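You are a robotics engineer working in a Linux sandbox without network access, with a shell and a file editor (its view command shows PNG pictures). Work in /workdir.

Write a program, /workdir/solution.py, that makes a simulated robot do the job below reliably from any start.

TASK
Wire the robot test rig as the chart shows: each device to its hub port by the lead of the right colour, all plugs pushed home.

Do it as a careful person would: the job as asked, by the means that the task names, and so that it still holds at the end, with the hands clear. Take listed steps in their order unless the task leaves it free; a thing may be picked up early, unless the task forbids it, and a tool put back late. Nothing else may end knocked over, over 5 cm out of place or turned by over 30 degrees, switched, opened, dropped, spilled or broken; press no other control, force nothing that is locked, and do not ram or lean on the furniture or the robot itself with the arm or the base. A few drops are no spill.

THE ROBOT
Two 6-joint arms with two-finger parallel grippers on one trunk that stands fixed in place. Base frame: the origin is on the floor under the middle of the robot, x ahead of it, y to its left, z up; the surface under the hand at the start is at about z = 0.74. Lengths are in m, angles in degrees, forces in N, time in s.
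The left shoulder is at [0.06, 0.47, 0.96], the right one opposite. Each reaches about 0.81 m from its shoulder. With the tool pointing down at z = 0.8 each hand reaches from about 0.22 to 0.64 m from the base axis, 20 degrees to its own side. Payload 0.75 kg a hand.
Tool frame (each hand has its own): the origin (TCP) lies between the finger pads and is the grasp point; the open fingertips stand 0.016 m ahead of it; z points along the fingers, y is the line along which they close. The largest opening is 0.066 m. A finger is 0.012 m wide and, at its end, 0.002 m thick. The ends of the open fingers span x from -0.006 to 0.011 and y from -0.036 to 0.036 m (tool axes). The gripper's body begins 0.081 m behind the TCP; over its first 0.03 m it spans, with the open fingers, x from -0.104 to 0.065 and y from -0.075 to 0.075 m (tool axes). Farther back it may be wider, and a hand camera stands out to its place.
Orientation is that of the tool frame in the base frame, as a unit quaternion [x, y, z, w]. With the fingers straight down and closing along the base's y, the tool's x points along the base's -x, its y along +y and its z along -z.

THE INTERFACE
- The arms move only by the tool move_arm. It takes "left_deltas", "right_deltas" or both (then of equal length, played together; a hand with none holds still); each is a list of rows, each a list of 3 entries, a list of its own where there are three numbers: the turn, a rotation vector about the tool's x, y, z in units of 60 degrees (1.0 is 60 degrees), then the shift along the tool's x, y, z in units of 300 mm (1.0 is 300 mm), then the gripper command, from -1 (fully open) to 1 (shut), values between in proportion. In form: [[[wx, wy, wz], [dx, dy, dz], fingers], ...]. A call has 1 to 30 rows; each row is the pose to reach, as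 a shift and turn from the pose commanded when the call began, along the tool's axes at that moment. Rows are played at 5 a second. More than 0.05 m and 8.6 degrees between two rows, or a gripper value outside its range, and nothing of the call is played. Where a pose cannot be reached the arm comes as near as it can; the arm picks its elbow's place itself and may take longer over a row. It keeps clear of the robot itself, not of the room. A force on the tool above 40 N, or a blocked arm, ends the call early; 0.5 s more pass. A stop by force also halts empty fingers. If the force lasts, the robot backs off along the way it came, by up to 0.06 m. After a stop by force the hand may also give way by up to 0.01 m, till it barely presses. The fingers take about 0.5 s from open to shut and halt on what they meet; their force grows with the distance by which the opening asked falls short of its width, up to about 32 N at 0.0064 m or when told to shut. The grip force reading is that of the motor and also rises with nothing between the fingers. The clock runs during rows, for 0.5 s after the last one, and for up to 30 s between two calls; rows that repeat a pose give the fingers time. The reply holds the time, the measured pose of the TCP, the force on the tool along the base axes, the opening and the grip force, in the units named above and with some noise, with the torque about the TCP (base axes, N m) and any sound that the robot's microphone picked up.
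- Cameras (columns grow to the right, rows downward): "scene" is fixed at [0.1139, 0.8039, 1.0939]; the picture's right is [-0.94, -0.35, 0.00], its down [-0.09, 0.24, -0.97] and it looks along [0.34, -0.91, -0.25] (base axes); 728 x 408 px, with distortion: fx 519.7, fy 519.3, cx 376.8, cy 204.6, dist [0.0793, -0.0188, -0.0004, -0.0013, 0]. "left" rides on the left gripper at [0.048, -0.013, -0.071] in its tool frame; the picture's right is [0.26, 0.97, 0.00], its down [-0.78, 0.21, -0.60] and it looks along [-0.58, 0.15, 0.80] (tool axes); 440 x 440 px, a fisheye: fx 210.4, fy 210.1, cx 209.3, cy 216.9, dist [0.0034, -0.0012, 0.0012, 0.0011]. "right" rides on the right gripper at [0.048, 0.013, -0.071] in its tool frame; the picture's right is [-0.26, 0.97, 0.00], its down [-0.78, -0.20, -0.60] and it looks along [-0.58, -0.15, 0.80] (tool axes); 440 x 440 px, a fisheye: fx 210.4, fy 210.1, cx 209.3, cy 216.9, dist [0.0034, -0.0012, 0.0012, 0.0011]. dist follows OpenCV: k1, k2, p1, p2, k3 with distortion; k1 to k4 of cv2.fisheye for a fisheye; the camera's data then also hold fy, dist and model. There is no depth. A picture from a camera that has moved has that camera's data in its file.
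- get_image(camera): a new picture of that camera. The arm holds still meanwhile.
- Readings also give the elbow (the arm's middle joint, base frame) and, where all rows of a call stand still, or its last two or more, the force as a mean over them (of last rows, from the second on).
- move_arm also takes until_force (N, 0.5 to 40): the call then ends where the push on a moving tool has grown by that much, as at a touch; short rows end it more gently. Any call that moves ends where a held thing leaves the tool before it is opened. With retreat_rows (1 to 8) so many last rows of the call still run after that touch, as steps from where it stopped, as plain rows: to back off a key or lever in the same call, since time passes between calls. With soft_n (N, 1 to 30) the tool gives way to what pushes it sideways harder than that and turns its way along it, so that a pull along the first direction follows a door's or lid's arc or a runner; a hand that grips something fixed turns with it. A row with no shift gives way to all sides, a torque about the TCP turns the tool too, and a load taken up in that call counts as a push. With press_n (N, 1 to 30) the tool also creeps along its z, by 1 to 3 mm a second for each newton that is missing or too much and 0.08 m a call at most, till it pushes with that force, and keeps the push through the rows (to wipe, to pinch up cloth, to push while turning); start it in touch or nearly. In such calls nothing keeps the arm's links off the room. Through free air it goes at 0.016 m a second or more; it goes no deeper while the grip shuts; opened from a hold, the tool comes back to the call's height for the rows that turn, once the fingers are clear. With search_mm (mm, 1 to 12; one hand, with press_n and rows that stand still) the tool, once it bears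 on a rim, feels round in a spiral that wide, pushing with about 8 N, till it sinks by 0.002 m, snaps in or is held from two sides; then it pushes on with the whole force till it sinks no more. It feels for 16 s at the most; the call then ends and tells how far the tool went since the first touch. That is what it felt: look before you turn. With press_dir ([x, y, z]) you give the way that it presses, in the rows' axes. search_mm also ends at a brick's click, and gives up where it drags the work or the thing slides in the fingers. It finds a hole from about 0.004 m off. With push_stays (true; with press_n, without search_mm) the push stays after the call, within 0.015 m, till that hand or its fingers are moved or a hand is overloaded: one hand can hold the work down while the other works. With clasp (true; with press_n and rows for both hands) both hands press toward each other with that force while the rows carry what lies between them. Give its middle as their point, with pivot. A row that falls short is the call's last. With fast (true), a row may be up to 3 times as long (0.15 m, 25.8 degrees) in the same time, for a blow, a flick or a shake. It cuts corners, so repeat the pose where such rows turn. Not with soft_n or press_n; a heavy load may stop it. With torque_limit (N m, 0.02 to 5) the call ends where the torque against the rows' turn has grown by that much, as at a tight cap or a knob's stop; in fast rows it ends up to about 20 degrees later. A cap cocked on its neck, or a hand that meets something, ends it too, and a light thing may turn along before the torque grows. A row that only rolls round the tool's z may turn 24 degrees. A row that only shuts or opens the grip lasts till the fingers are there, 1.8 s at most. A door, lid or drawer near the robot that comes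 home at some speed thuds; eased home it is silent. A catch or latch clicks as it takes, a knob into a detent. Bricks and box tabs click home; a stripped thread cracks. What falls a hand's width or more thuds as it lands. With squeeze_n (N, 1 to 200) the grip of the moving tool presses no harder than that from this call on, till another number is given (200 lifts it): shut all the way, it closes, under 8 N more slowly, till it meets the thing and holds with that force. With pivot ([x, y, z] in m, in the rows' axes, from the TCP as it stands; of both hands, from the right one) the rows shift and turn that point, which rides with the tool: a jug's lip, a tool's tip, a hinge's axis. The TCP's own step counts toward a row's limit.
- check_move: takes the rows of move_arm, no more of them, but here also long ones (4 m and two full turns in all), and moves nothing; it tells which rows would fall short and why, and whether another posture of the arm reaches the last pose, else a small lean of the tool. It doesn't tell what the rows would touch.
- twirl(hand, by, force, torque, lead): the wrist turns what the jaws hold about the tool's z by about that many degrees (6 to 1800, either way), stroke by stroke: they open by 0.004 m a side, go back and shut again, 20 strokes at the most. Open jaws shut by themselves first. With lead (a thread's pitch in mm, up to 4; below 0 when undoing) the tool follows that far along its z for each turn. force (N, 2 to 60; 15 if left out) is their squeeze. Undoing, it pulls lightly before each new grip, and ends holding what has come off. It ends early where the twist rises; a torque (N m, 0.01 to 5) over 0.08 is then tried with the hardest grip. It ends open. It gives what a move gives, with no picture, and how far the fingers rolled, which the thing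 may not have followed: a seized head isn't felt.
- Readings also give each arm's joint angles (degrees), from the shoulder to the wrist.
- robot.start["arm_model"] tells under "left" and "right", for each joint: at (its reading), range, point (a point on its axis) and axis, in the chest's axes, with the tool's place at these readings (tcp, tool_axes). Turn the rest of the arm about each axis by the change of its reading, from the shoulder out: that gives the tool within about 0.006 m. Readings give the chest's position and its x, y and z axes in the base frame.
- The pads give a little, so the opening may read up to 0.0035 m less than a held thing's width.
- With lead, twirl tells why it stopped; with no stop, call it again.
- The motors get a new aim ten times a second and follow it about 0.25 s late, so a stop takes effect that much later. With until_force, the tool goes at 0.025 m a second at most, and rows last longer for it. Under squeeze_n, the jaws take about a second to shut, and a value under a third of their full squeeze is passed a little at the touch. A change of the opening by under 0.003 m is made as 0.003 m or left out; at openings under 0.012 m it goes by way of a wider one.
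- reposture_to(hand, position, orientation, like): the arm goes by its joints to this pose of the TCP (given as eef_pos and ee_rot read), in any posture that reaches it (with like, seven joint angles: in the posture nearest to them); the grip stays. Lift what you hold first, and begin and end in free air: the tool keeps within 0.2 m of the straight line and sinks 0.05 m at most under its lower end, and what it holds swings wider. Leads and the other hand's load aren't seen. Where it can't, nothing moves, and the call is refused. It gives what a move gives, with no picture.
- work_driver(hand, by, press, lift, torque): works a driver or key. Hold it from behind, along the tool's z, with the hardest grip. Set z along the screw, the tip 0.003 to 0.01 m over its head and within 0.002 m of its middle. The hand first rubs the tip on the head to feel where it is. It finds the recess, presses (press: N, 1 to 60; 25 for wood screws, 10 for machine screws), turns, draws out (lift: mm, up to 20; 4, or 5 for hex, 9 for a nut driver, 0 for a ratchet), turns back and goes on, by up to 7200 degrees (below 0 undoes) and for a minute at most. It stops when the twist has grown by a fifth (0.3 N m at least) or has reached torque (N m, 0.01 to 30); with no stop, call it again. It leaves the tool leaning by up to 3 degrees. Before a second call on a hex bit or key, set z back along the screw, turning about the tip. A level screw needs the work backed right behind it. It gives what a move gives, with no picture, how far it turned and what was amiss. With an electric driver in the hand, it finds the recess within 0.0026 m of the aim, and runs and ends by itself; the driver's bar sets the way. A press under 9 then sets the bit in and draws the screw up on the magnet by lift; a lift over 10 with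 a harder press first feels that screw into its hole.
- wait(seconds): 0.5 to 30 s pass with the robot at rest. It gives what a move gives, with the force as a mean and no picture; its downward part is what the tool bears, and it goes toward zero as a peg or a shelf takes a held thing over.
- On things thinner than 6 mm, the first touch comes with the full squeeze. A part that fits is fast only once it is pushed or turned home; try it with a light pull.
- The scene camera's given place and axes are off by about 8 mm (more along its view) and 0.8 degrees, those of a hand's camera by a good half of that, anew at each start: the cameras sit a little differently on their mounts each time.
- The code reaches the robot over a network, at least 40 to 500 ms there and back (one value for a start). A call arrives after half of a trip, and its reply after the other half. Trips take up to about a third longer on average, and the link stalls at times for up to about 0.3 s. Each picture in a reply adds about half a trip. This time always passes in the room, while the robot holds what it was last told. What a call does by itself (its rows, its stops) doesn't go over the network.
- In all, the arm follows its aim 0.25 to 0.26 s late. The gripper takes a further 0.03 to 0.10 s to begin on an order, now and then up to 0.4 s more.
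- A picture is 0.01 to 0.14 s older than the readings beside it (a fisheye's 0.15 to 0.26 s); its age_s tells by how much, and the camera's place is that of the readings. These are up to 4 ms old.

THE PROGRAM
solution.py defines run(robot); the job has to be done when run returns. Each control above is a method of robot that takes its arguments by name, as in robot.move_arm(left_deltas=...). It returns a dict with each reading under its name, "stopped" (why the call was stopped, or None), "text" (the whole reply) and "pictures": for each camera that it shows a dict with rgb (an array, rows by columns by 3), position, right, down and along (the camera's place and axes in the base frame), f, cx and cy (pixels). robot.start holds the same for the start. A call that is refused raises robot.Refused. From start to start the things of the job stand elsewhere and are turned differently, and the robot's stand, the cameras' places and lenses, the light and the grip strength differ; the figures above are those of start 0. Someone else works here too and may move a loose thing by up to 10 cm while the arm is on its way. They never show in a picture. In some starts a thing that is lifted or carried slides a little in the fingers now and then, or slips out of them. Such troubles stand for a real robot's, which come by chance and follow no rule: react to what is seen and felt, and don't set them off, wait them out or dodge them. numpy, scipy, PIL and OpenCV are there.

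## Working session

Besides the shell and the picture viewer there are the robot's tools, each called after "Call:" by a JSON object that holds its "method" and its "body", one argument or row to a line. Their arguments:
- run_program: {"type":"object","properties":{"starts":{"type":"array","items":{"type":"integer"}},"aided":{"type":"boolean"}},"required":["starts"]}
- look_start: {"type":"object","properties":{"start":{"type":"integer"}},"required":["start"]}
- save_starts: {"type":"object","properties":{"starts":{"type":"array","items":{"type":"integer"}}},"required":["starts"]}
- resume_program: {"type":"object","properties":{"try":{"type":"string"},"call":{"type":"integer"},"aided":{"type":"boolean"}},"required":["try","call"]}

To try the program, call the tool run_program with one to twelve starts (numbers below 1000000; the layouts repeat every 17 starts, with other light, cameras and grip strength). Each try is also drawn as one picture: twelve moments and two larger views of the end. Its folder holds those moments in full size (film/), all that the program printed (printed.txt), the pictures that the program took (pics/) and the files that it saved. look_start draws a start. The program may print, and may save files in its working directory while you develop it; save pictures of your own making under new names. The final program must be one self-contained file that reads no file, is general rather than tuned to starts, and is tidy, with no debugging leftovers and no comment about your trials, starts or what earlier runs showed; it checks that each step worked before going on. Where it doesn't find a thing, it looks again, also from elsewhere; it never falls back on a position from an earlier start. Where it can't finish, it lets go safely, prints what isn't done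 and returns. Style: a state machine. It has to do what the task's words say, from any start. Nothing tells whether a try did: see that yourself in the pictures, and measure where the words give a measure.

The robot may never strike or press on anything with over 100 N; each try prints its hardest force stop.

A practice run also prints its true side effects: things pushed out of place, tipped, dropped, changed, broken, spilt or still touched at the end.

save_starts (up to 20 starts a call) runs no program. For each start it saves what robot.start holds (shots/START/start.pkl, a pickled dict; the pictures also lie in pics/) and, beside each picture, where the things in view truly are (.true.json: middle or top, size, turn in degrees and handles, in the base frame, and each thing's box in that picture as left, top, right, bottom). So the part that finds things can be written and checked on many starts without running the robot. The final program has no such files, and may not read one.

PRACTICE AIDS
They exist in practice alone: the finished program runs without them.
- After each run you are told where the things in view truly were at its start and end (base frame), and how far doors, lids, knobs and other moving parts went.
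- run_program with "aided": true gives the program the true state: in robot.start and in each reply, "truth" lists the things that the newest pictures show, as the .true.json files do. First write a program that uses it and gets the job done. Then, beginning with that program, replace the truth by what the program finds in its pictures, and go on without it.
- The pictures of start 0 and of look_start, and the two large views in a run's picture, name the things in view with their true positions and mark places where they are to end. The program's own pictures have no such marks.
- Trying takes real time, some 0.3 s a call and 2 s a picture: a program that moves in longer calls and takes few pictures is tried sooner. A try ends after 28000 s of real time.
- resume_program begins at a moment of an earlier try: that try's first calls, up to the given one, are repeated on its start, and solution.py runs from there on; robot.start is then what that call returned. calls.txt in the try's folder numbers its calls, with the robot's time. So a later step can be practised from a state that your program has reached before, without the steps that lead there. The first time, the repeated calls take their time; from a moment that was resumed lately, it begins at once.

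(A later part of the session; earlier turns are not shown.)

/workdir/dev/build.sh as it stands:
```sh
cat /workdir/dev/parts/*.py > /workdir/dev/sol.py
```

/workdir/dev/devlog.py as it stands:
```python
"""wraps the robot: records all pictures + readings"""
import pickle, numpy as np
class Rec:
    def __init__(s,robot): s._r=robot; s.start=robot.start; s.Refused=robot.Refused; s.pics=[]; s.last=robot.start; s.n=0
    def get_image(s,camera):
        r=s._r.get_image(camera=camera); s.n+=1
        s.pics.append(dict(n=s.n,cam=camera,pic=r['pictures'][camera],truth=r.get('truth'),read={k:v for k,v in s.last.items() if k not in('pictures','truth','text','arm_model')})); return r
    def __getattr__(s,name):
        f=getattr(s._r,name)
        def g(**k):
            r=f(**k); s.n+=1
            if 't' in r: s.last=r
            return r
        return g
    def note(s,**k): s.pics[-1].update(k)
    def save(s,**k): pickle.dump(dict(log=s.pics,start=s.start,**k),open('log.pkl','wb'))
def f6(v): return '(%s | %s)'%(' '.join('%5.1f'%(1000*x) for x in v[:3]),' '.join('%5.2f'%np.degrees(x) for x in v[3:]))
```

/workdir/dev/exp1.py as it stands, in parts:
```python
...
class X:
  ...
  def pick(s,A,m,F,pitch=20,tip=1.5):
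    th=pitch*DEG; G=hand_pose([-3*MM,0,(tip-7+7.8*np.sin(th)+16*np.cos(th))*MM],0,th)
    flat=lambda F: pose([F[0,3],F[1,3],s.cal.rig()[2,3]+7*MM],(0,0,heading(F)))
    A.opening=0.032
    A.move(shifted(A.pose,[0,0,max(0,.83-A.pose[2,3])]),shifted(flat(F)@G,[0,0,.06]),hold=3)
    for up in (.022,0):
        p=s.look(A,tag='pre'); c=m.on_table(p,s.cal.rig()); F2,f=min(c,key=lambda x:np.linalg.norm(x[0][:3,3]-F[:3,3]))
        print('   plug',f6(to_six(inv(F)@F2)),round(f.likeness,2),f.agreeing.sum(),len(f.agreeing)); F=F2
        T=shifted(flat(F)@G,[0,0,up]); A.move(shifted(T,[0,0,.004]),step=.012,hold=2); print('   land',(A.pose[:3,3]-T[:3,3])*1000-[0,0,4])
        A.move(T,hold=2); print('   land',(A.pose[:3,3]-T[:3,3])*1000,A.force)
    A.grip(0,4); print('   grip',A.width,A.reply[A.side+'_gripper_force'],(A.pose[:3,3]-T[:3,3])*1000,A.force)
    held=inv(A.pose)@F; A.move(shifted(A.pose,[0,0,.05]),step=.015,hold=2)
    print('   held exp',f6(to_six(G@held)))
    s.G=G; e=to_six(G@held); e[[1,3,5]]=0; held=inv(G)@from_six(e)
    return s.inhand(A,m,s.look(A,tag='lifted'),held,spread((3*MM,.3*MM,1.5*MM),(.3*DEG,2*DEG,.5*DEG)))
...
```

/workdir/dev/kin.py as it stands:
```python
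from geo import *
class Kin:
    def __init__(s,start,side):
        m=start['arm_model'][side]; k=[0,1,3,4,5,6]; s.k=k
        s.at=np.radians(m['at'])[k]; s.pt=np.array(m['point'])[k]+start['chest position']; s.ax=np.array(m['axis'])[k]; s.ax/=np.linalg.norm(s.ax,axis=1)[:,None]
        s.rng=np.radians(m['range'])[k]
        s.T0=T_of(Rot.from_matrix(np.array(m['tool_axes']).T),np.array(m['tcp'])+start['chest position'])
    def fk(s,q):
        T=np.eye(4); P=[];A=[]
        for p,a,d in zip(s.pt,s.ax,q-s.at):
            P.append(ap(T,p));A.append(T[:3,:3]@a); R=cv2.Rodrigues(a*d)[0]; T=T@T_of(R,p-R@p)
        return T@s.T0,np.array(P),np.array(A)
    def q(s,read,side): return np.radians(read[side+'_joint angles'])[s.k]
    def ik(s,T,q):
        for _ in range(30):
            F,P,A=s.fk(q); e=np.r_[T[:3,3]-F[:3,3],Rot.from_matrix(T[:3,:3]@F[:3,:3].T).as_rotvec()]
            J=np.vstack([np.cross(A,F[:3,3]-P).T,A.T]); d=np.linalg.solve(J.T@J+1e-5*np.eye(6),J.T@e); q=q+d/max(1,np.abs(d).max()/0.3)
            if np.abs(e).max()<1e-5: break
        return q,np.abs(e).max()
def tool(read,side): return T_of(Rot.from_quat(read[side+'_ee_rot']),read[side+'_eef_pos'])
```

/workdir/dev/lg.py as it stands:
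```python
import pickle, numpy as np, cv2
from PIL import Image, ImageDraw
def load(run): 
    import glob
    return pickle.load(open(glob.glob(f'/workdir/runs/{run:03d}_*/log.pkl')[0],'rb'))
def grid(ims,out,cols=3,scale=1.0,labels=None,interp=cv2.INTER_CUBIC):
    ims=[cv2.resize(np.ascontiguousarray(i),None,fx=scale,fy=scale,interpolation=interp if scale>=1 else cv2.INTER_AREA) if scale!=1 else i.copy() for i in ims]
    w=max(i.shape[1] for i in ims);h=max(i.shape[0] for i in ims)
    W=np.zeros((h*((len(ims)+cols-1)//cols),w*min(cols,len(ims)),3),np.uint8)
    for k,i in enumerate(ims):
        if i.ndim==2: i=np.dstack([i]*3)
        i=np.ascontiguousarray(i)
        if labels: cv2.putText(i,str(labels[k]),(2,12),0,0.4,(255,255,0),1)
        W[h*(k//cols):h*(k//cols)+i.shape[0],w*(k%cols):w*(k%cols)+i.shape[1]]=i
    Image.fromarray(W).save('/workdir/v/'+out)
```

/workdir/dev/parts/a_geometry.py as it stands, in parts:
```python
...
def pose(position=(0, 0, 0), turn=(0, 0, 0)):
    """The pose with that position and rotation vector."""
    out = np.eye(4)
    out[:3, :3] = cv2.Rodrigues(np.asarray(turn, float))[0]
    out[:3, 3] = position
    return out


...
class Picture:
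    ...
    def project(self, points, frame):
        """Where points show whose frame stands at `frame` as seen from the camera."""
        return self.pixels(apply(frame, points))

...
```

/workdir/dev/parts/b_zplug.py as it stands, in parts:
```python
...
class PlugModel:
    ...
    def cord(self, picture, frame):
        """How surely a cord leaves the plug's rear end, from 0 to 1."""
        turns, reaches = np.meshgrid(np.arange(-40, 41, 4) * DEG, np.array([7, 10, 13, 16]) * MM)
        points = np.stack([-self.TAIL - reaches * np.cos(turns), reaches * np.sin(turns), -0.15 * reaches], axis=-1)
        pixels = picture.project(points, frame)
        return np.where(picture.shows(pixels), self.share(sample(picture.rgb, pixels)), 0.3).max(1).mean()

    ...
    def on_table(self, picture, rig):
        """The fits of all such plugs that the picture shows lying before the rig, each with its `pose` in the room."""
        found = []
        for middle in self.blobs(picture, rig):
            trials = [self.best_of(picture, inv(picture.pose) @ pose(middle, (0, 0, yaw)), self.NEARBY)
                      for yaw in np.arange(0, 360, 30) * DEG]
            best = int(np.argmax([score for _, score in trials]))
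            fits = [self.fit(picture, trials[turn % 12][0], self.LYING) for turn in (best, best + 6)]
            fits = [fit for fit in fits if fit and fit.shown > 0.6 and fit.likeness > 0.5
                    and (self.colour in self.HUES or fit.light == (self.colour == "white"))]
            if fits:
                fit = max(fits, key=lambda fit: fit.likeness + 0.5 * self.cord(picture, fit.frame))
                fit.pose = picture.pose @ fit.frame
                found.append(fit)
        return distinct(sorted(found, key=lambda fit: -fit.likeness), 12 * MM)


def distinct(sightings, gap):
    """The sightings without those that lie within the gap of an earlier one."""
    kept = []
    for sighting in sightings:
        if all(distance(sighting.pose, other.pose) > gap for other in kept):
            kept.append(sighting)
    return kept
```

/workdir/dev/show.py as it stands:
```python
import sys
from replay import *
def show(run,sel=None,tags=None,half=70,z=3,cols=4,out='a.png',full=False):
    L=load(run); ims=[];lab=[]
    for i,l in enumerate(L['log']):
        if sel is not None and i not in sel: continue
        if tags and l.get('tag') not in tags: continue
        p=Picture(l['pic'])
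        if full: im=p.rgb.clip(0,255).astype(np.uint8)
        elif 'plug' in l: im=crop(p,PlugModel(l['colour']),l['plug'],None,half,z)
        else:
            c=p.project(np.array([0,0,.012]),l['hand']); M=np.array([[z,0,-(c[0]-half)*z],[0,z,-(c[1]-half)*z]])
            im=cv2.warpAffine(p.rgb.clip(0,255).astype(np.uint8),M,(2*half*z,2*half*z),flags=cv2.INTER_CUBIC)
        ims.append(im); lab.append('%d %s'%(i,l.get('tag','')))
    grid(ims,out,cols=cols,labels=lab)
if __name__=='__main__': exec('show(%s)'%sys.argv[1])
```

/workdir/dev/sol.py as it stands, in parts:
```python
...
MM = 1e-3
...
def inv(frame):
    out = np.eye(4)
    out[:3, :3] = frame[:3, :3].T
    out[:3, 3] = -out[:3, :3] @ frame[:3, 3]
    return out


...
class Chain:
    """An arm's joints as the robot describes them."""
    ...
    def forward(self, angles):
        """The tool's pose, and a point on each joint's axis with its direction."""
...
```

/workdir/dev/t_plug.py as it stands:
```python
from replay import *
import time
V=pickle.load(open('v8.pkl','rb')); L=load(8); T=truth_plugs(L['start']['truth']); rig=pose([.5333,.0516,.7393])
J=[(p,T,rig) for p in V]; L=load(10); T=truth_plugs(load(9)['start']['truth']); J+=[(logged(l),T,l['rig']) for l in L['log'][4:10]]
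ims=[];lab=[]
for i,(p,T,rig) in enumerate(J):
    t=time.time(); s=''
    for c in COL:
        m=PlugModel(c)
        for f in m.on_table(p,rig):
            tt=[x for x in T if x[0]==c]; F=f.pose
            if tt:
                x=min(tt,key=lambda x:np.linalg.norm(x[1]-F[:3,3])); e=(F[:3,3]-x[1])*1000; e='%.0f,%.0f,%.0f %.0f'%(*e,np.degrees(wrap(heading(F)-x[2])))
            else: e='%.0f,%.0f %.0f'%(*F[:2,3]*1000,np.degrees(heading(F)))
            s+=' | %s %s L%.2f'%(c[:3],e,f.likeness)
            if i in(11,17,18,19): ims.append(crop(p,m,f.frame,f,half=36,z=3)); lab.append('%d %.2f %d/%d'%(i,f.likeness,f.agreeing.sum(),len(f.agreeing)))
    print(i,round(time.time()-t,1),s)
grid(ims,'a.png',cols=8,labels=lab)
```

```bash
cd /workdir; grep -v "^right_\|^chest\|^left_[tej]" runs/011_start0/printed.txt | cut -c1-400
```

```text
Traceback (most recent call last):
  File "solution.py", line 8, in run
    m=PlugModel(col); P=s.find(m)
                        ~~~~~~^^^
  File "/workdir/dev/exp1.py", line 26, in find
    out+=[(np.linalg.norm(f.frame[:3,3]),F) for F,f in m.on_table(p,s.cal.rig()) if f.likeness>.6]
                                                ^^^
TypeError: cannot unpack non-iterable Fit object
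```

```bash
cd /workdir/dev; sed -i 's/(np.linalg.norm(f.frame\[:3,3\]),F) for F,f in m.on_table/(np.linalg.norm(f.frame[:3,3]),f.pose) for f in m.on_table/; s/c=m.on_table(p,s.cal.rig());/c=[(f.pose,f) for f in m.on_table(p,s.cal.rig())];/' exp1.py; grep -n on_table exp1.py | cut -c1-150
```

```text
26:        out+=[(np.linalg.norm(f.frame[:3,3]),f.pose) for f in m.on_table(p,s.cal.rig()) if f.likeness>.6]
37:        p=s.look(A,tag='pre'); c=[(f.pose,f) for f in m.on_table(p,s.cal.rig())]; F2,f=min(c,key=lambda x:np.linalg.norm(x[0][:3,3]-F[:3,3]))
```

Call:
{"method": "run_program", "body": {
  "starts": [0],
  "aided": true
}}

```text
start 0: the program crashed; ended at 72 s after 31 calls; force stops 0; side effects: none; picture: runs/012_start0/film.png
truly, at the start (base frame, m): red lead middle [0.261, 0.168, 0.744]; red plug middle [0.342, 0.242, 0.747], turned -62.0 degrees; red plug middle [0.367, 0.186, 0.747], turned -65.0 degrees; yellow lead middle [0.331, 0.235, 0.743]; yellow plug middle [0.414, 0.305, 0.747], turned -66.0 degrees; yellow plug middle [0.439, 0.249, 0.747], turned -67.0 degrees; white lead middle [0.261, 0.042, 0.744]; white plug middle [0.345, 0.111, 0.747], turned -66.0 degrees; white plug middle [0.372, 0.056, 0.747], turned -70.0 degrees; orange lead middle [0.261, -0.036, 0.743]; orange plug middle [0.371, -0.054, 0.747], turned -116.0 degrees; orange plug middle [0.344, -0.11, 0.747], turned -116.0 degrees; blue lead middle [0.284, -0.368, 0.743]; blue plug middle [0.374, -0.307, 0.747], turned -73.0 degrees; blue plug middle [0.393, -0.367, 0.747], turned -73.0 degrees; black lead middle [0.28, -0.184, 0.743]
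truly, at the end (base frame, m): red lead middle [0.261, 0.168, 0.744]; red plug middle [0.342, 0.242, 0.747], turned -62.0 degrees; red plug middle [0.367, 0.186, 0.747], turned -65.0 degrees; yellow lead middle [0.331, 0.235, 0.743]; yellow plug middle [0.414, 0.305, 0.747], turned -66.0 degrees; yellow plug middle [0.439, 0.249, 0.747], turned -67.0 degrees; white lead middle [0.261, 0.042, 0.744]; white plug middle [0.345, 0.111, 0.747], turned -66.0 degrees; white plug middle [0.372, 0.056, 0.747], turned -70.0 degrees; orange lead middle [0.261, -0.036, 0.743]; orange plug middle [0.371, -0.054, 0.747], turned -116.0 degrees; orange plug middle [0.344, -0.11, 0.747], turned -116.0 degrees; blue lead middle [0.284, -0.368, 0.743]; blue plug middle [0.374, -0.307, 0.747], turned -73.0 degrees; blue plug middle [0.393, -0.367, 0.747], turned -73.0 degrees; black lead middle [0.28, -0.184, 0.743]
   look pre None ( -0.0  -0.0  -0.0 |  0.00 -0.00 -0.00)
   plug ( -0.4   0.7   1.8 |  0.04  1.00 -174.24) 0.83 76 89
   land [ 5.3   0.95 21.29]
   land [ 2.56  1.41 25.46] [-2.6  3.9  0.5]
   look pre None ( -0.0  -0.0   0.0 | -0.00  0.00 -0.00)
   plug ( -1.2   0.4  -1.1 |  1.77  0.86 -0.10) 0.62 51 61
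   land [ 5.06  1.36 31.71]
   land [ 0.21  1.37 34.93] [-1.9  3.5  0.4]
   grip 0.0 25.2 [ 0.8   0.47 34.43] [-1.2  1.5  1.2]
   held exp ( -4.5   0.4 -34.3 |  3.45  2.14 -108.21)
   look lifted (335, 0) (  0.1  -1.1   0.7 | -0.54 -0.22 -0.20)
Traceback (most recent call last):
  File "solution.py", line 9, in run
    held=s.pick(A,m,max(P,key=lambda F:F[1,3]),pitch=15)
  File "/workdir/dev/exp1.py", line 45, in pick
    return s.inhand(A,m,s.look(A,tag='lifted'),held,spread((3*MM,.3*MM,1.5*MM),(.3*DEG,2*DEG,.5*DEG)))
           ~~~~~~~~^^^^^^^^^^^^^^^^^^^^^^^^^^^^^^^^^^^^^^^^^^^^^^^^^^^^^^^^^^^^^^^^^^^^^^^^^^^^^^^^^^^
  File "/workdir/dev/exp1.py", line 47, in inhand
    f=m.fit(p,A.hand@held,cov); held=inv(A.hand)@f.frame; s.robot.note(plug=f.frame,colour=m.colour)
                                                 ^^^^^^^
AttributeError: 'NoneType' object has no attribute 'frame'
```

```bash
cd /workdir/dev; python - <<'EOF'
s=open('parts/b_zplug.py').read()
a=s.index('            fits = [fit for fit in fits if fit and fit.shown'); b=s.index('def distinct')
s=s[:a]+'''            scores = [fit.likeness + 0.5 * self.cord(picture, fit.frame) if fit else 0.4 for fit in fits]
            fit = fits[int(np.argmax(scores))]
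            if fit and fit.shown > 0.6 and fit.likeness > 0.5 and (self.colour in self.HUES or fit.light == (self.colour == "white")):
                fit.pose = picture.pose @ fit.frame
                fit.quality = fit.likeness * fit.shown * min(np.ptp(scores), 0.4) / np.linalg.norm(fit.frame[:3, 3])
                found.append(fit)
        return distinct(sorted(found, key=lambda fit: -fit.quality), 12 * MM)


'''+s[b:]
open('parts/b_zplug.py','w').write(s)
EOF
sh build.sh; sed -i 's/(np.linalg.norm(f.frame\[:3,3\]),f.pose)/(-f.quality,f.pose)/' exp1.py; sed -i "s/L%.2f'%(c\[:3\],e,f.likeness)/Q%.1f'%(c[:3],e,f.quality)/" t_plug.py; python t_plug.py | grep -o "[a-z]* [-0-9,]* -\?1[0-9][0-9]\? Q[0-9.]*\|[a-z]* [-0-9,]* -88 Q[0-9.]*"; python t_plug.py | tail -4
```

```text
16 0.4  | yel -4,0,0 0 Q2.3 | yel -2,-1,-1 0 Q2.2
17 0.9  | red -5,-0,1 0 Q1.7 | red -5,1,-0 -1 Q1.7 | yel -4,0,-1 1 Q1.3 | yel -9,-1,-0 2 Q0.8 | whi -4,-0,1 2 Q1.1 | whi -4,-1,0 1 Q1.0 | ora -5,-0,1 3 Q1.1
18 0.5  | whi -5,-1,-1 -0 Q2.7 | whi -5,-1,-0 0 Q2.2
19 0.4  | whi -2,1,-2 4 Q2.8 | whi 0,-0,-3 -0 Q2.6
```

Call:
{"method": "run_program", "body": {
  "starts": [0],
  "aided": true
}}

```text
start 0: the program ran to its end; ended at 306 s after 204 calls; force stops 0; side effects: none; picture: runs/013_start0/film.png
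truly, at the start (base frame, m): red lead middle [0.261, 0.168, 0.744]; red plug middle [0.342, 0.242, 0.747], turned -62.0 degrees; red plug middle [0.367, 0.186, 0.747], turned -65.0 degrees; yellow lead middle [0.331, 0.235, 0.743]; yellow plug middle [0.414, 0.305, 0.747], turned -66.0 degrees; yellow plug middle [0.439, 0.249, 0.747], turned -67.0 degrees; white lead middle [0.261, 0.042, 0.744]; white plug middle [0.345, 0.111, 0.747], turned -66.0 degrees; white plug middle [0.372, 0.056, 0.747], turned -70.0 degrees; orange lead middle [0.261, -0.036, 0.743]; orange plug middle [0.371, -0.054, 0.747], turned -116.0 degrees; orange plug middle [0.344, -0.11, 0.747], turned -116.0 degrees; blue lead middle [0.284, -0.368, 0.743]; blue plug middle [0.374, -0.307, 0.747], turned -73.0 degrees; blue plug middle [0.393, -0.367, 0.747], turned -73.0 degrees; black lead middle [0.28, -0.184, 0.743]
truly, at the end (base frame, m): red lead middle [0.331, 0.285, 0.752]; red plug middle [0.475, 0.335, 0.778], turned -90.0 degrees; red plug middle [0.365, 0.189, 0.747], turned -96.0 degrees; yellow lead middle [0.345, 0.26, 0.743]; yellow plug middle [0.438, 0.314, 0.747], turned -80.0 degrees; yellow plug middle [0.454, 0.253, 0.747], turned -74.0 degrees; white lead middle [0.331, 0.163, 0.748]; white plug middle [0.458, 0.184, 0.749], turned -93.0 degrees; white plug middle [0.384, 0.051, 0.747], turned -135.0 degrees; orange lead middle [0.261, -0.036, 0.743]; orange plug middle [0.371, -0.054, 0.747], turned -116.0 degrees; orange plug middle [0.344, -0.11, 0.747], turned -116.0 degrees; blue lead middle [0.284, -0.368, 0.743]; blue plug middle [0.374, -0.307, 0.747], turned -73.0 degrees; blue plug middle [0.393, -0.367, 0.747], turned -73.0 degrees; black lead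 middle [0.28, -0.184, 0.743]
[-1.2   2.34  0.29] to [ 3.47 -0.07 -0.73] [-12.    0.1   6.6]
red from [-0.    3.76  0.62] to [ 1.24  2.77 -2.49] [-19.1   2.2   6. ]
red from [-0.93 -0.78  0.13] to [ 3.67 -0.37 -1.06] [-12.3   1.7   5. ]
red from [-1.   -2.66  0.88] to [ 3.71 -0.53 -1.  ] [-10.6   3.7   2.8]
red from [-0.29 -5.08  0.9 ] to [ 1.08 -6.1  -2.5 ] [-14.9   1.6   3.5]
red from [-1.06 -0.97  1.68] to [ 3.23 -0.46 -0.22] [-9.2  1.8  1.4]
red from [-0.48  0.93  2.49] to [ 3.65 -0.19  0.1 ] [-10.4   1.8   3.3]
red from [-1.58  0.24  3.56] to [ 2.71 -0.14  0.87] [-7.3  0.2  0. ]
red from [-0.62  0.12 -0.53] to [ 4.12 -0.33 -0.06] [-16.3   4.4  10.2]
red from [-0.78 -0.71 -2.33] to [ 1.92 -1.8  -3.1 ] [-18.5   3.7  10.3]
red from [-0.43 -0.96 -2.24] to [ 4.2  -0.23 -2.21] [-15.    3.3   8. ]
   before search tip [-0.33  1.61  2.6 ] F [-5.   2.   0.7] 0.0128 None []
   search tip [11.32 -0.4  -2.4 ] F [-4.7  0.6  9.3] 0.0128 stopped in row 3 (left hand): it sank and bears again, or is held from two sides; the commanded pose is now the measured one ['heard: snap']
t: 300.8
left_eef_pos: [0.4755, 0.3357, 0.7888]
left_ee_rot: [-0.005, 0.993, 0.0, 0.115]
left_contact_force: [-4.7, 0.6, 9.3]
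left_mean force: [-14.54, 1.25, 2.65]
left_torque: [0.05, -0.05, -0.04]
left_gripper_width: 0.0128
left_gripper_force: 31.4
left_joint angles: [19.9, 26.6, 0.0, 110.0, -8.6, 31.3, 27.3]
left_elbow: [0.2369, 0.4061, 1.2011]
right_eef_pos: [0.2991, -0.3812, 0.9528]
right_ee_rot: [0.001, 1.0, 0.009, 0.006]
right_contact_force: [-0.6, 0.7, 0.0]
right_mean force: [0.0, 0.0, -0.06]
right_torque: [0.01, -0.01, 0.02]
right_gripper_width: 0.066
right_gripper_force: 0.1
right_joint angles: [19.8, -16.2, 0.0, 128.1, 0.8, 67.1, 19.5]
right_elbow: [0.035, -0.4792, 1.265]
left join
['stopped', 'text', 't', 'left_eef_pos', 'left_ee_rot', 'left_contact_force', 'left_mean force', 'left_torque', 'left_gripper_width', 'left_gripper_force', 'left_joint angles', 'left_elbow', 'right_eef_pos', 'right_ee_rot', 'right_contact_force', 'right_mean force', 'right_torque', 'right_gripper_width', 'right_gripper_force', 'right_joint angles', 'right_elbow', "left joints allow a turn about the tool's z of", 'the left tool went since the first touch', 'chest position', 'chest axes', 'heard', 'stopped in row 3 (left hand)', 'truth', 'pictures']
   look searched (226, 1) (  0.9   0.5   0.7 | -0.49 -0.19  0.07)
   open tip [11.38 -0.44 -2.82] F [1.  0.1 0.4] 0.0238 None []
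   look above (220, 1) (  0.8   1.4   0.7 | -0.37 -0.21  0.16)
```

```bash
cd /workdir; grep -v "^right_\|^chest\|^left_\|^\[" runs/013_start0/printed.txt | cut -c1-250 | head -48; cd dev; python show.py "13,range(8,20),half=80,z=2,cols=5"
```

```text
   look pre (279, 0) (  1.6  -1.5  -0.4 |  0.15 -0.07 -0.13)
   plug (  0.7  -0.2  -2.2 |  4.49 -1.20  0.43) 0.91 58 83
   land [1.62 0.7  0.46]
   land [-0.49  0.14  0.23] [-2.4  5.2  0.1]
   look pre (179, 0) (  0.1  -1.4   0.5 |  0.17  0.13 -0.04)
   plug (  1.3   0.7   0.4 |  1.41 -0.14  0.93) 0.85 43 72
   land [ 1.19 -0.49  0.65]
   land [-0.02 -0.07  0.06] [-2.4  2.3  1.2]
   grip 0.013 32.5 [-0.32 -1.36 -0.35] [-3.3  4.7  0.1]
   held exp (  1.0   1.1  -0.0 |  3.75 -0.42 -0.50)
   look lifted (172, 0) (  1.8  -1.4  -0.4 |  0.18  0.01 -0.05)
   held fit (  1.9   0.2   0.1 |  0.09  2.60 -0.91) 0.79 23 30 sd (  0.6   0.1   0.5 |  0.29  1.18  0.29)
   look aim (327, 1) (  0.4  -0.3   0.7 |  0.01 -0.13  0.03)
white from [-0.65  1.65 -0.14] to [ 4.27  0.1  -1.17] [-8.8  5.   2.5]
white from [0.52 0.41 2.74] to [ 3.78  0.07 -1.66] [-7.7  3.7 -0.5]
white from [-0.98  3.34  1.68] to [ 2.23  0.19 -1.36] [-7.3  2.7  0.6]
white from [-1.09 -1.9   1.48] to [ 0.82 -3.86 -1.74] [-14.4   4.7   3.2]
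white from [-0.9  -2.31  2.08] to [ 1.28 -5.32  1.42] [-14.4   5.7   3.3]
white from [-1.8  -3.26  0.62] to [ 1.04 -5.84 -2.1 ] [-13.5   5.6   3.1]
white from [ 0.59 -0.8   4.86] to [ 0.92 -1.88  3.24] [-14.1   6.9   3.6]
white from [-0.04  0.31  5.27] to [ 0.92 -0.99  3.03] [-14.7   6.8   4.5]
white from [-0.85  0.37  4.74] to [ 0.77 -0.95  1.62] [-13.1   5.2   3.1]
white from [-2.21  0.65 -1.33] to [ 3.87 -0.15 -1.92] [-7.5  5.8  2.2]
white from [ 0.08 -0.25 -0.69] to [ 4.76 -0.31 -2.42] [-10.3   5.7   5.3]
white from [-0.59  0.36 -2.44] to [ 4.06 -0.2  -3.11] [-9.4  5.9  3.1]
   before search tip [-1.99  1.59  3.61] F [-4.3  2.7  0.9] 0.0128 None []
   search tip [ 3.09 10.42 -5.55] F [-16.4   0.6  -4.3] 0.013 None []
t: 166.3
lef
   look searched (301, 0) (  1.0  -0.3   1.0 | -0.10 -0.22  0.03)
   open tip [17.75 19.05  0.39] F [-2.1  1.7 -1.2] 0.024 None []
   look above (562, 2) (  0.8   0.9   1.5 | -0.23 -0.18  0.05)
   look pre (260, 0) (  1.4  -1.1  -0.4 |  0.15 -0.03 -0.08)
   plug (  0.7   0.2  -1.8 |  3.85 -0.50 -0.70) 0.96 76 82
   land [6.66 0.91 4.1 ]
   land [2.09 1.   1.26] [0.6 0.4 1.4]
   look pre (146, 0) (  1.7  -2.6  -0.3 |  0.15  0.05 -0.16)
   plug (  0.6  -0.3  -0.2 | -0.49 -1.29  0.92) 0.94 68 75
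   land [1.09 1.23 0.42]
   land [0.95 0.15 0.22] [-1.8  2.9  1.2]
   grip 0.013 32.2 [ 1.44 -2.44  0.49] [-1.7  2.2  2.3]
   held exp ( -0.1   2.9  -1.8 |  2.47 -1.05 -0.26)
   look lifted (213, 0) (  2.0  -1.2  -0.4 |  0.27 -0.04 -0.05)
   held fit ( -0.6   0.2  -0.9 |  0.10  0.57 -0.87) 0.97 26 31 sd (  0.4   0.1   0.4 |  0.29  1.12  0.28)
   look aim (179, 1) (  0.6   0.1   0.3 | -0.40 -0.10  0.12)
red from [-1.54  0.32  0.12] to [ 3.38 -0.27 -0.42] [-11.9   2.3   3.6]
red from [-1.2   2.34  0.29] to [ 3.47 -0.07 -0.73] [-12.    0.1   6.6]
red from [-0.    3.76  0.62] to [ 1.24  2.77 -2.49] [-19.1   2.2   6. ]
```

View /workdir/v/a.png

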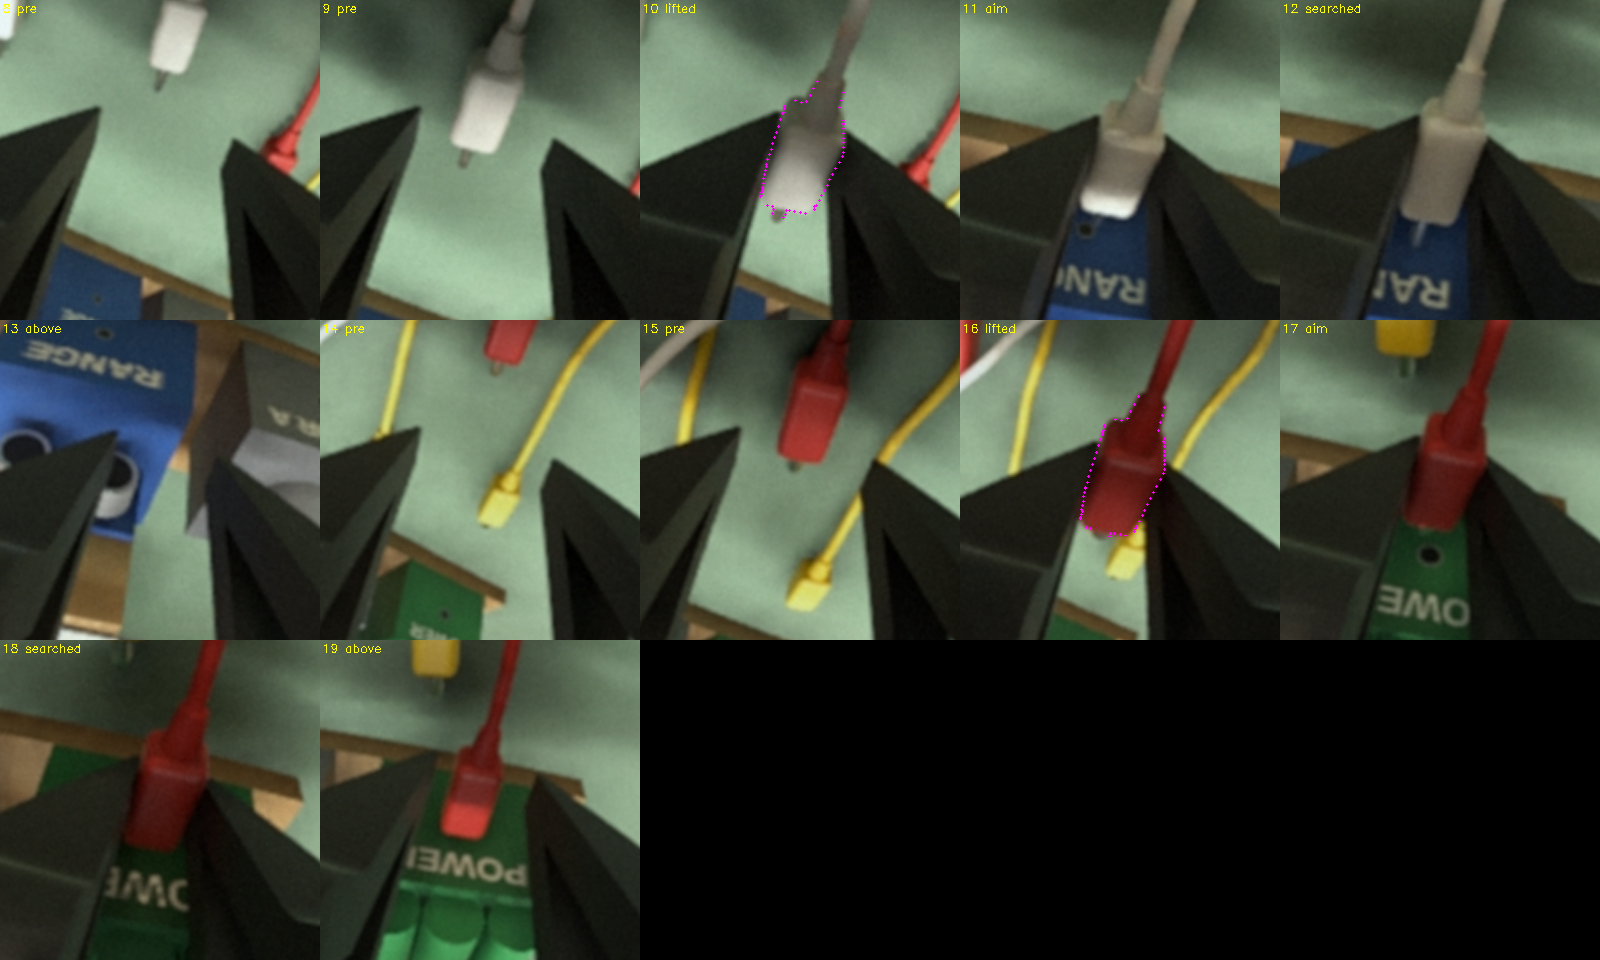

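```bash
cd /workdir/dev
cat stiff.py | head -30; python - <<'EOF'
from replay import *
import json,re
np.set_printoptions(precision=2,suppress=True,linewidth=200)
print(open('/workdir/runs/009_start0/calls.txt').read()[-900:])
L=load(9); print(L['log'][14]['read'].keys())
d=json.load(open('/workdir/shots/0/pics/000_scene.true.json')); 
print(set(t['name'] for t in (d if isinstance(d,list) else d['things'])))
EOF
```

```text
from kin import *
from lg import *
np.set_printoptions(precision=2,suppress=True,linewidth=220)
d=load(7)
for side in('left','right'):
    k=Kin(d['start'],side); E=[];TAU=[];Q=[]
    for s,tag,T,r in d['D']:
        if s!=side: continue
        q0=k.q(r,s); q,_=k.ik(tool(r,s),q0); qc,_=k.ik(T,q0); F,P,A=k.fk(q); J=np.vstack([np.cross(A,F[:3,3]-P).T,A.T])
        E.append(np.degrees(qc-q)); TAU.append(J.T@np.r_[r[s+'_contact_force'],r[s+'_torque']]); Q.append(np.degrees(q[1]))
    E=np.array(E);TAU=np.array(TAU);Q=np.array(Q)
    for m in(Q<35,Q>35):
      for j in range(6):
        a,b=np.polyfit(E[m,j],TAU[m,j],1); print(side,j,'Nm/deg %.2f'%a,'off %.2f'%b,'corr %.2f'%np.corrcoef(E[m,j],TAU[m,j])[0,1],'e pct',np.percentile(E[m,j],[5,25,75,95]),'tau',np.percentile(TAU[m,j],[5,95]))
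get_image
9 17.2 s move_arm
10 17.4 s get_image
11 20.4 s move_arm
12 20.6 s get_image
13 23.0 s move_arm
14 23.2 s get_image
15 26.1 s move_arm
16 26.3 s get_image
17 28.9 s move_arm
18 29.1 s get_image
19 33.2 s move_arm
20 33.5 s get_image
21 35.8 s move_arm
22 37.1 s move_arm
23 37.3 s get_image
24 39.2 s move_arm
25 40.5 s move_arm
26 42.4 s move_arm
27 44.4 s move_arm
28 44.6 s get_image
29 47.2 s move_arm
30 47.4 s get_image
31 49.4 s move_arm
32 49.6 s get_image
33 51.3 s move_arm
34 51.5 s get_image
35 53.3 s move_arm
36 54.6 s move_arm
37 56.0 s move_arm
38 56.2 s get_image
39 57.7 s move_arm
40 59.1 s move_arm
41 60.4 s move_arm
42 60.6 s get_image
43 62.1 s move_arm
44 63.5 s move_arm
45 64.8 s move_arm
46 65.0 s get_image
47 66.5 s move_arm
48 68.3 s move_arm
49 68.5 s get_image
50 70.8 s move_arm
51 71.0 s get_image
52 72.8 s move_arm
53 74.5 s move_arm
54 74.7 s get_image

dict_keys(['stopped', 't', 'left_eef_pos', 'left_ee_rot', 'left_contact_force', 'left_mean force', 'left_torque', 'left_gripper_width', 'left_gripper_force', 'left_joint angles', 'left_elbow', 'right_eef_pos', 'right_ee_rot', 'right_contact_force', 'right_mean force', 'right_torque', 'right_gripper_width', 'right_gripper_force', 'right_joint angles', 'right_elbow', "left joints allow a turn about the tool's z of", 'chest position', 'chest axes'])
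{'blue plug', 'yellow plug', 'white plug', 'white lead', 'red plug', 'orange plug', 'red lead', 'blue lead', 'yellow lead', 'orange lead', 'black lead'}
```

```bash
cd /workdir/dev; python stiff.py | cut -c1-90 | head -12; python - <<'EOF'
from replay import *
np.set_printoptions(precision=2,suppress=True,linewidth=200)
L=load(9); ch=Chain(L['start'],'left')
q=np.radians([30.2,29.6,105.6,-14,29.4,42.3]); F,P,A=ch.forward(q); J=np.vstack([np.cross(A,F[:3,3]-P).T,A.T]); print(np.degrees(ch.range)); print(P)
print('tau',J.T@[27,-10.3,-15.2,0,-.02,.05])
# chart geometry from a calibrated view
V=pickle.load(open('v8.pkl','rb')); rig=pose([.5333,.0516,.7393]); ims=[]
for i in (2,6,9,13):
    p=V[i]; im=p.rgb.clip(0,255).astype(np.uint8).copy()
    for x,z,c in((.10,0,(255,0,0)),(.10,.08,(0,255,0)),(.10,.14,(0,0,255))):
        for q in p.project(np.linspace([x,-.2,z],[x,.2,z],21),inv(p.pose)@rig): cv2.circle(im,tuple(q.round().astype(int).tolist()),1,c,-1)
    ims.append(im)
ims=ims[:2]+[cv2.resize(L['start']['pictures']['scene']['rgb'][60:330,:440],(440*2,270*2))[:440,:880]]
grid([np.hstack(ims[:2]),ims[2]],'a.png',cols=1,scale=1.3)
EOF
```

```text
left 0 Nm/deg -0.11 off -0.01 corr -0.10 e pct [-0.38 -0.09  0.1   0.25] tau [-0.35  0.29]
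left 1 Nm/deg -0.15 off 0.06 corr -0.22 e pct [-1.24 -0.91  0.64  0.84] tau [-0.7   0.85]
left 2 Nm/deg -2.57 off 0.24 corr -0.84 e pct [-0.57 -0.34  0.42  0.73] tau [-1.78  1.86]
left 3 Nm/deg -0.16 off -0.07 corr -0.42 e pct [-0.89 -0.69 -0.26 -0.12] tau [-0.16  0.16]
left 4 Nm/deg 0.34 off -0.01 corr 0.11 e pct [-0.45 -0.23  0.14  0.33] tau [-1.09  0.95]
left 5 Nm/deg -0.02 off 0.01 corr -0.14 e pct [-0.25  0.14  0.46  0.59] tau [-0.04  0.05]
left 0 Nm/deg -0.31 off 0.03 corr -0.13 e pct [-0.17 -0.09  0.09  0.19] tau [-0.44  0.46]
left 1 Nm/deg 0.06 off 0.44 corr 0.06 e pct [-2.49 -2.07  0.06  0.5 ] tau [-1.08  1.71]
left 2 Nm/deg -2.04 off 1.43 corr -0.45 e pct [-0.04  0.3   0.83  1.21] tau [-2.24  2.68]
left 3 Nm/deg -0.11 off 0.02 corr -0.19 e pct [-0.13  0.03  0.26  0.53] tau [-0.18  0.15]
left 4 Nm/deg -0.93 off -0.34 corr -0.18 e pct [-0.9  -0.63 -0.31  0.01] tau [-1.91  2.1 ]
left 5 Nm/deg -0.04 off 0.00 corr -0.46 e pct [-0.29 -0.2   0.26  0.44] tau [-0.04  0.04]
[[-175.  175.]
 [-104.   70.]
 [   2.  178.]
 [-175.  175.]
 [-105.  126.]
 [-175.  175.]]
[[0.06 0.47 0.91]
 [0.06 0.47 0.96]
 [0.23 0.37 1.19]
 [0.35 0.3  1.05]
 [0.42 0.26 0.98]
 [0.45 0.26 0.88]]
tau [-1.56  2.17 -7.47 -0.64 -4.44  0.05]
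```

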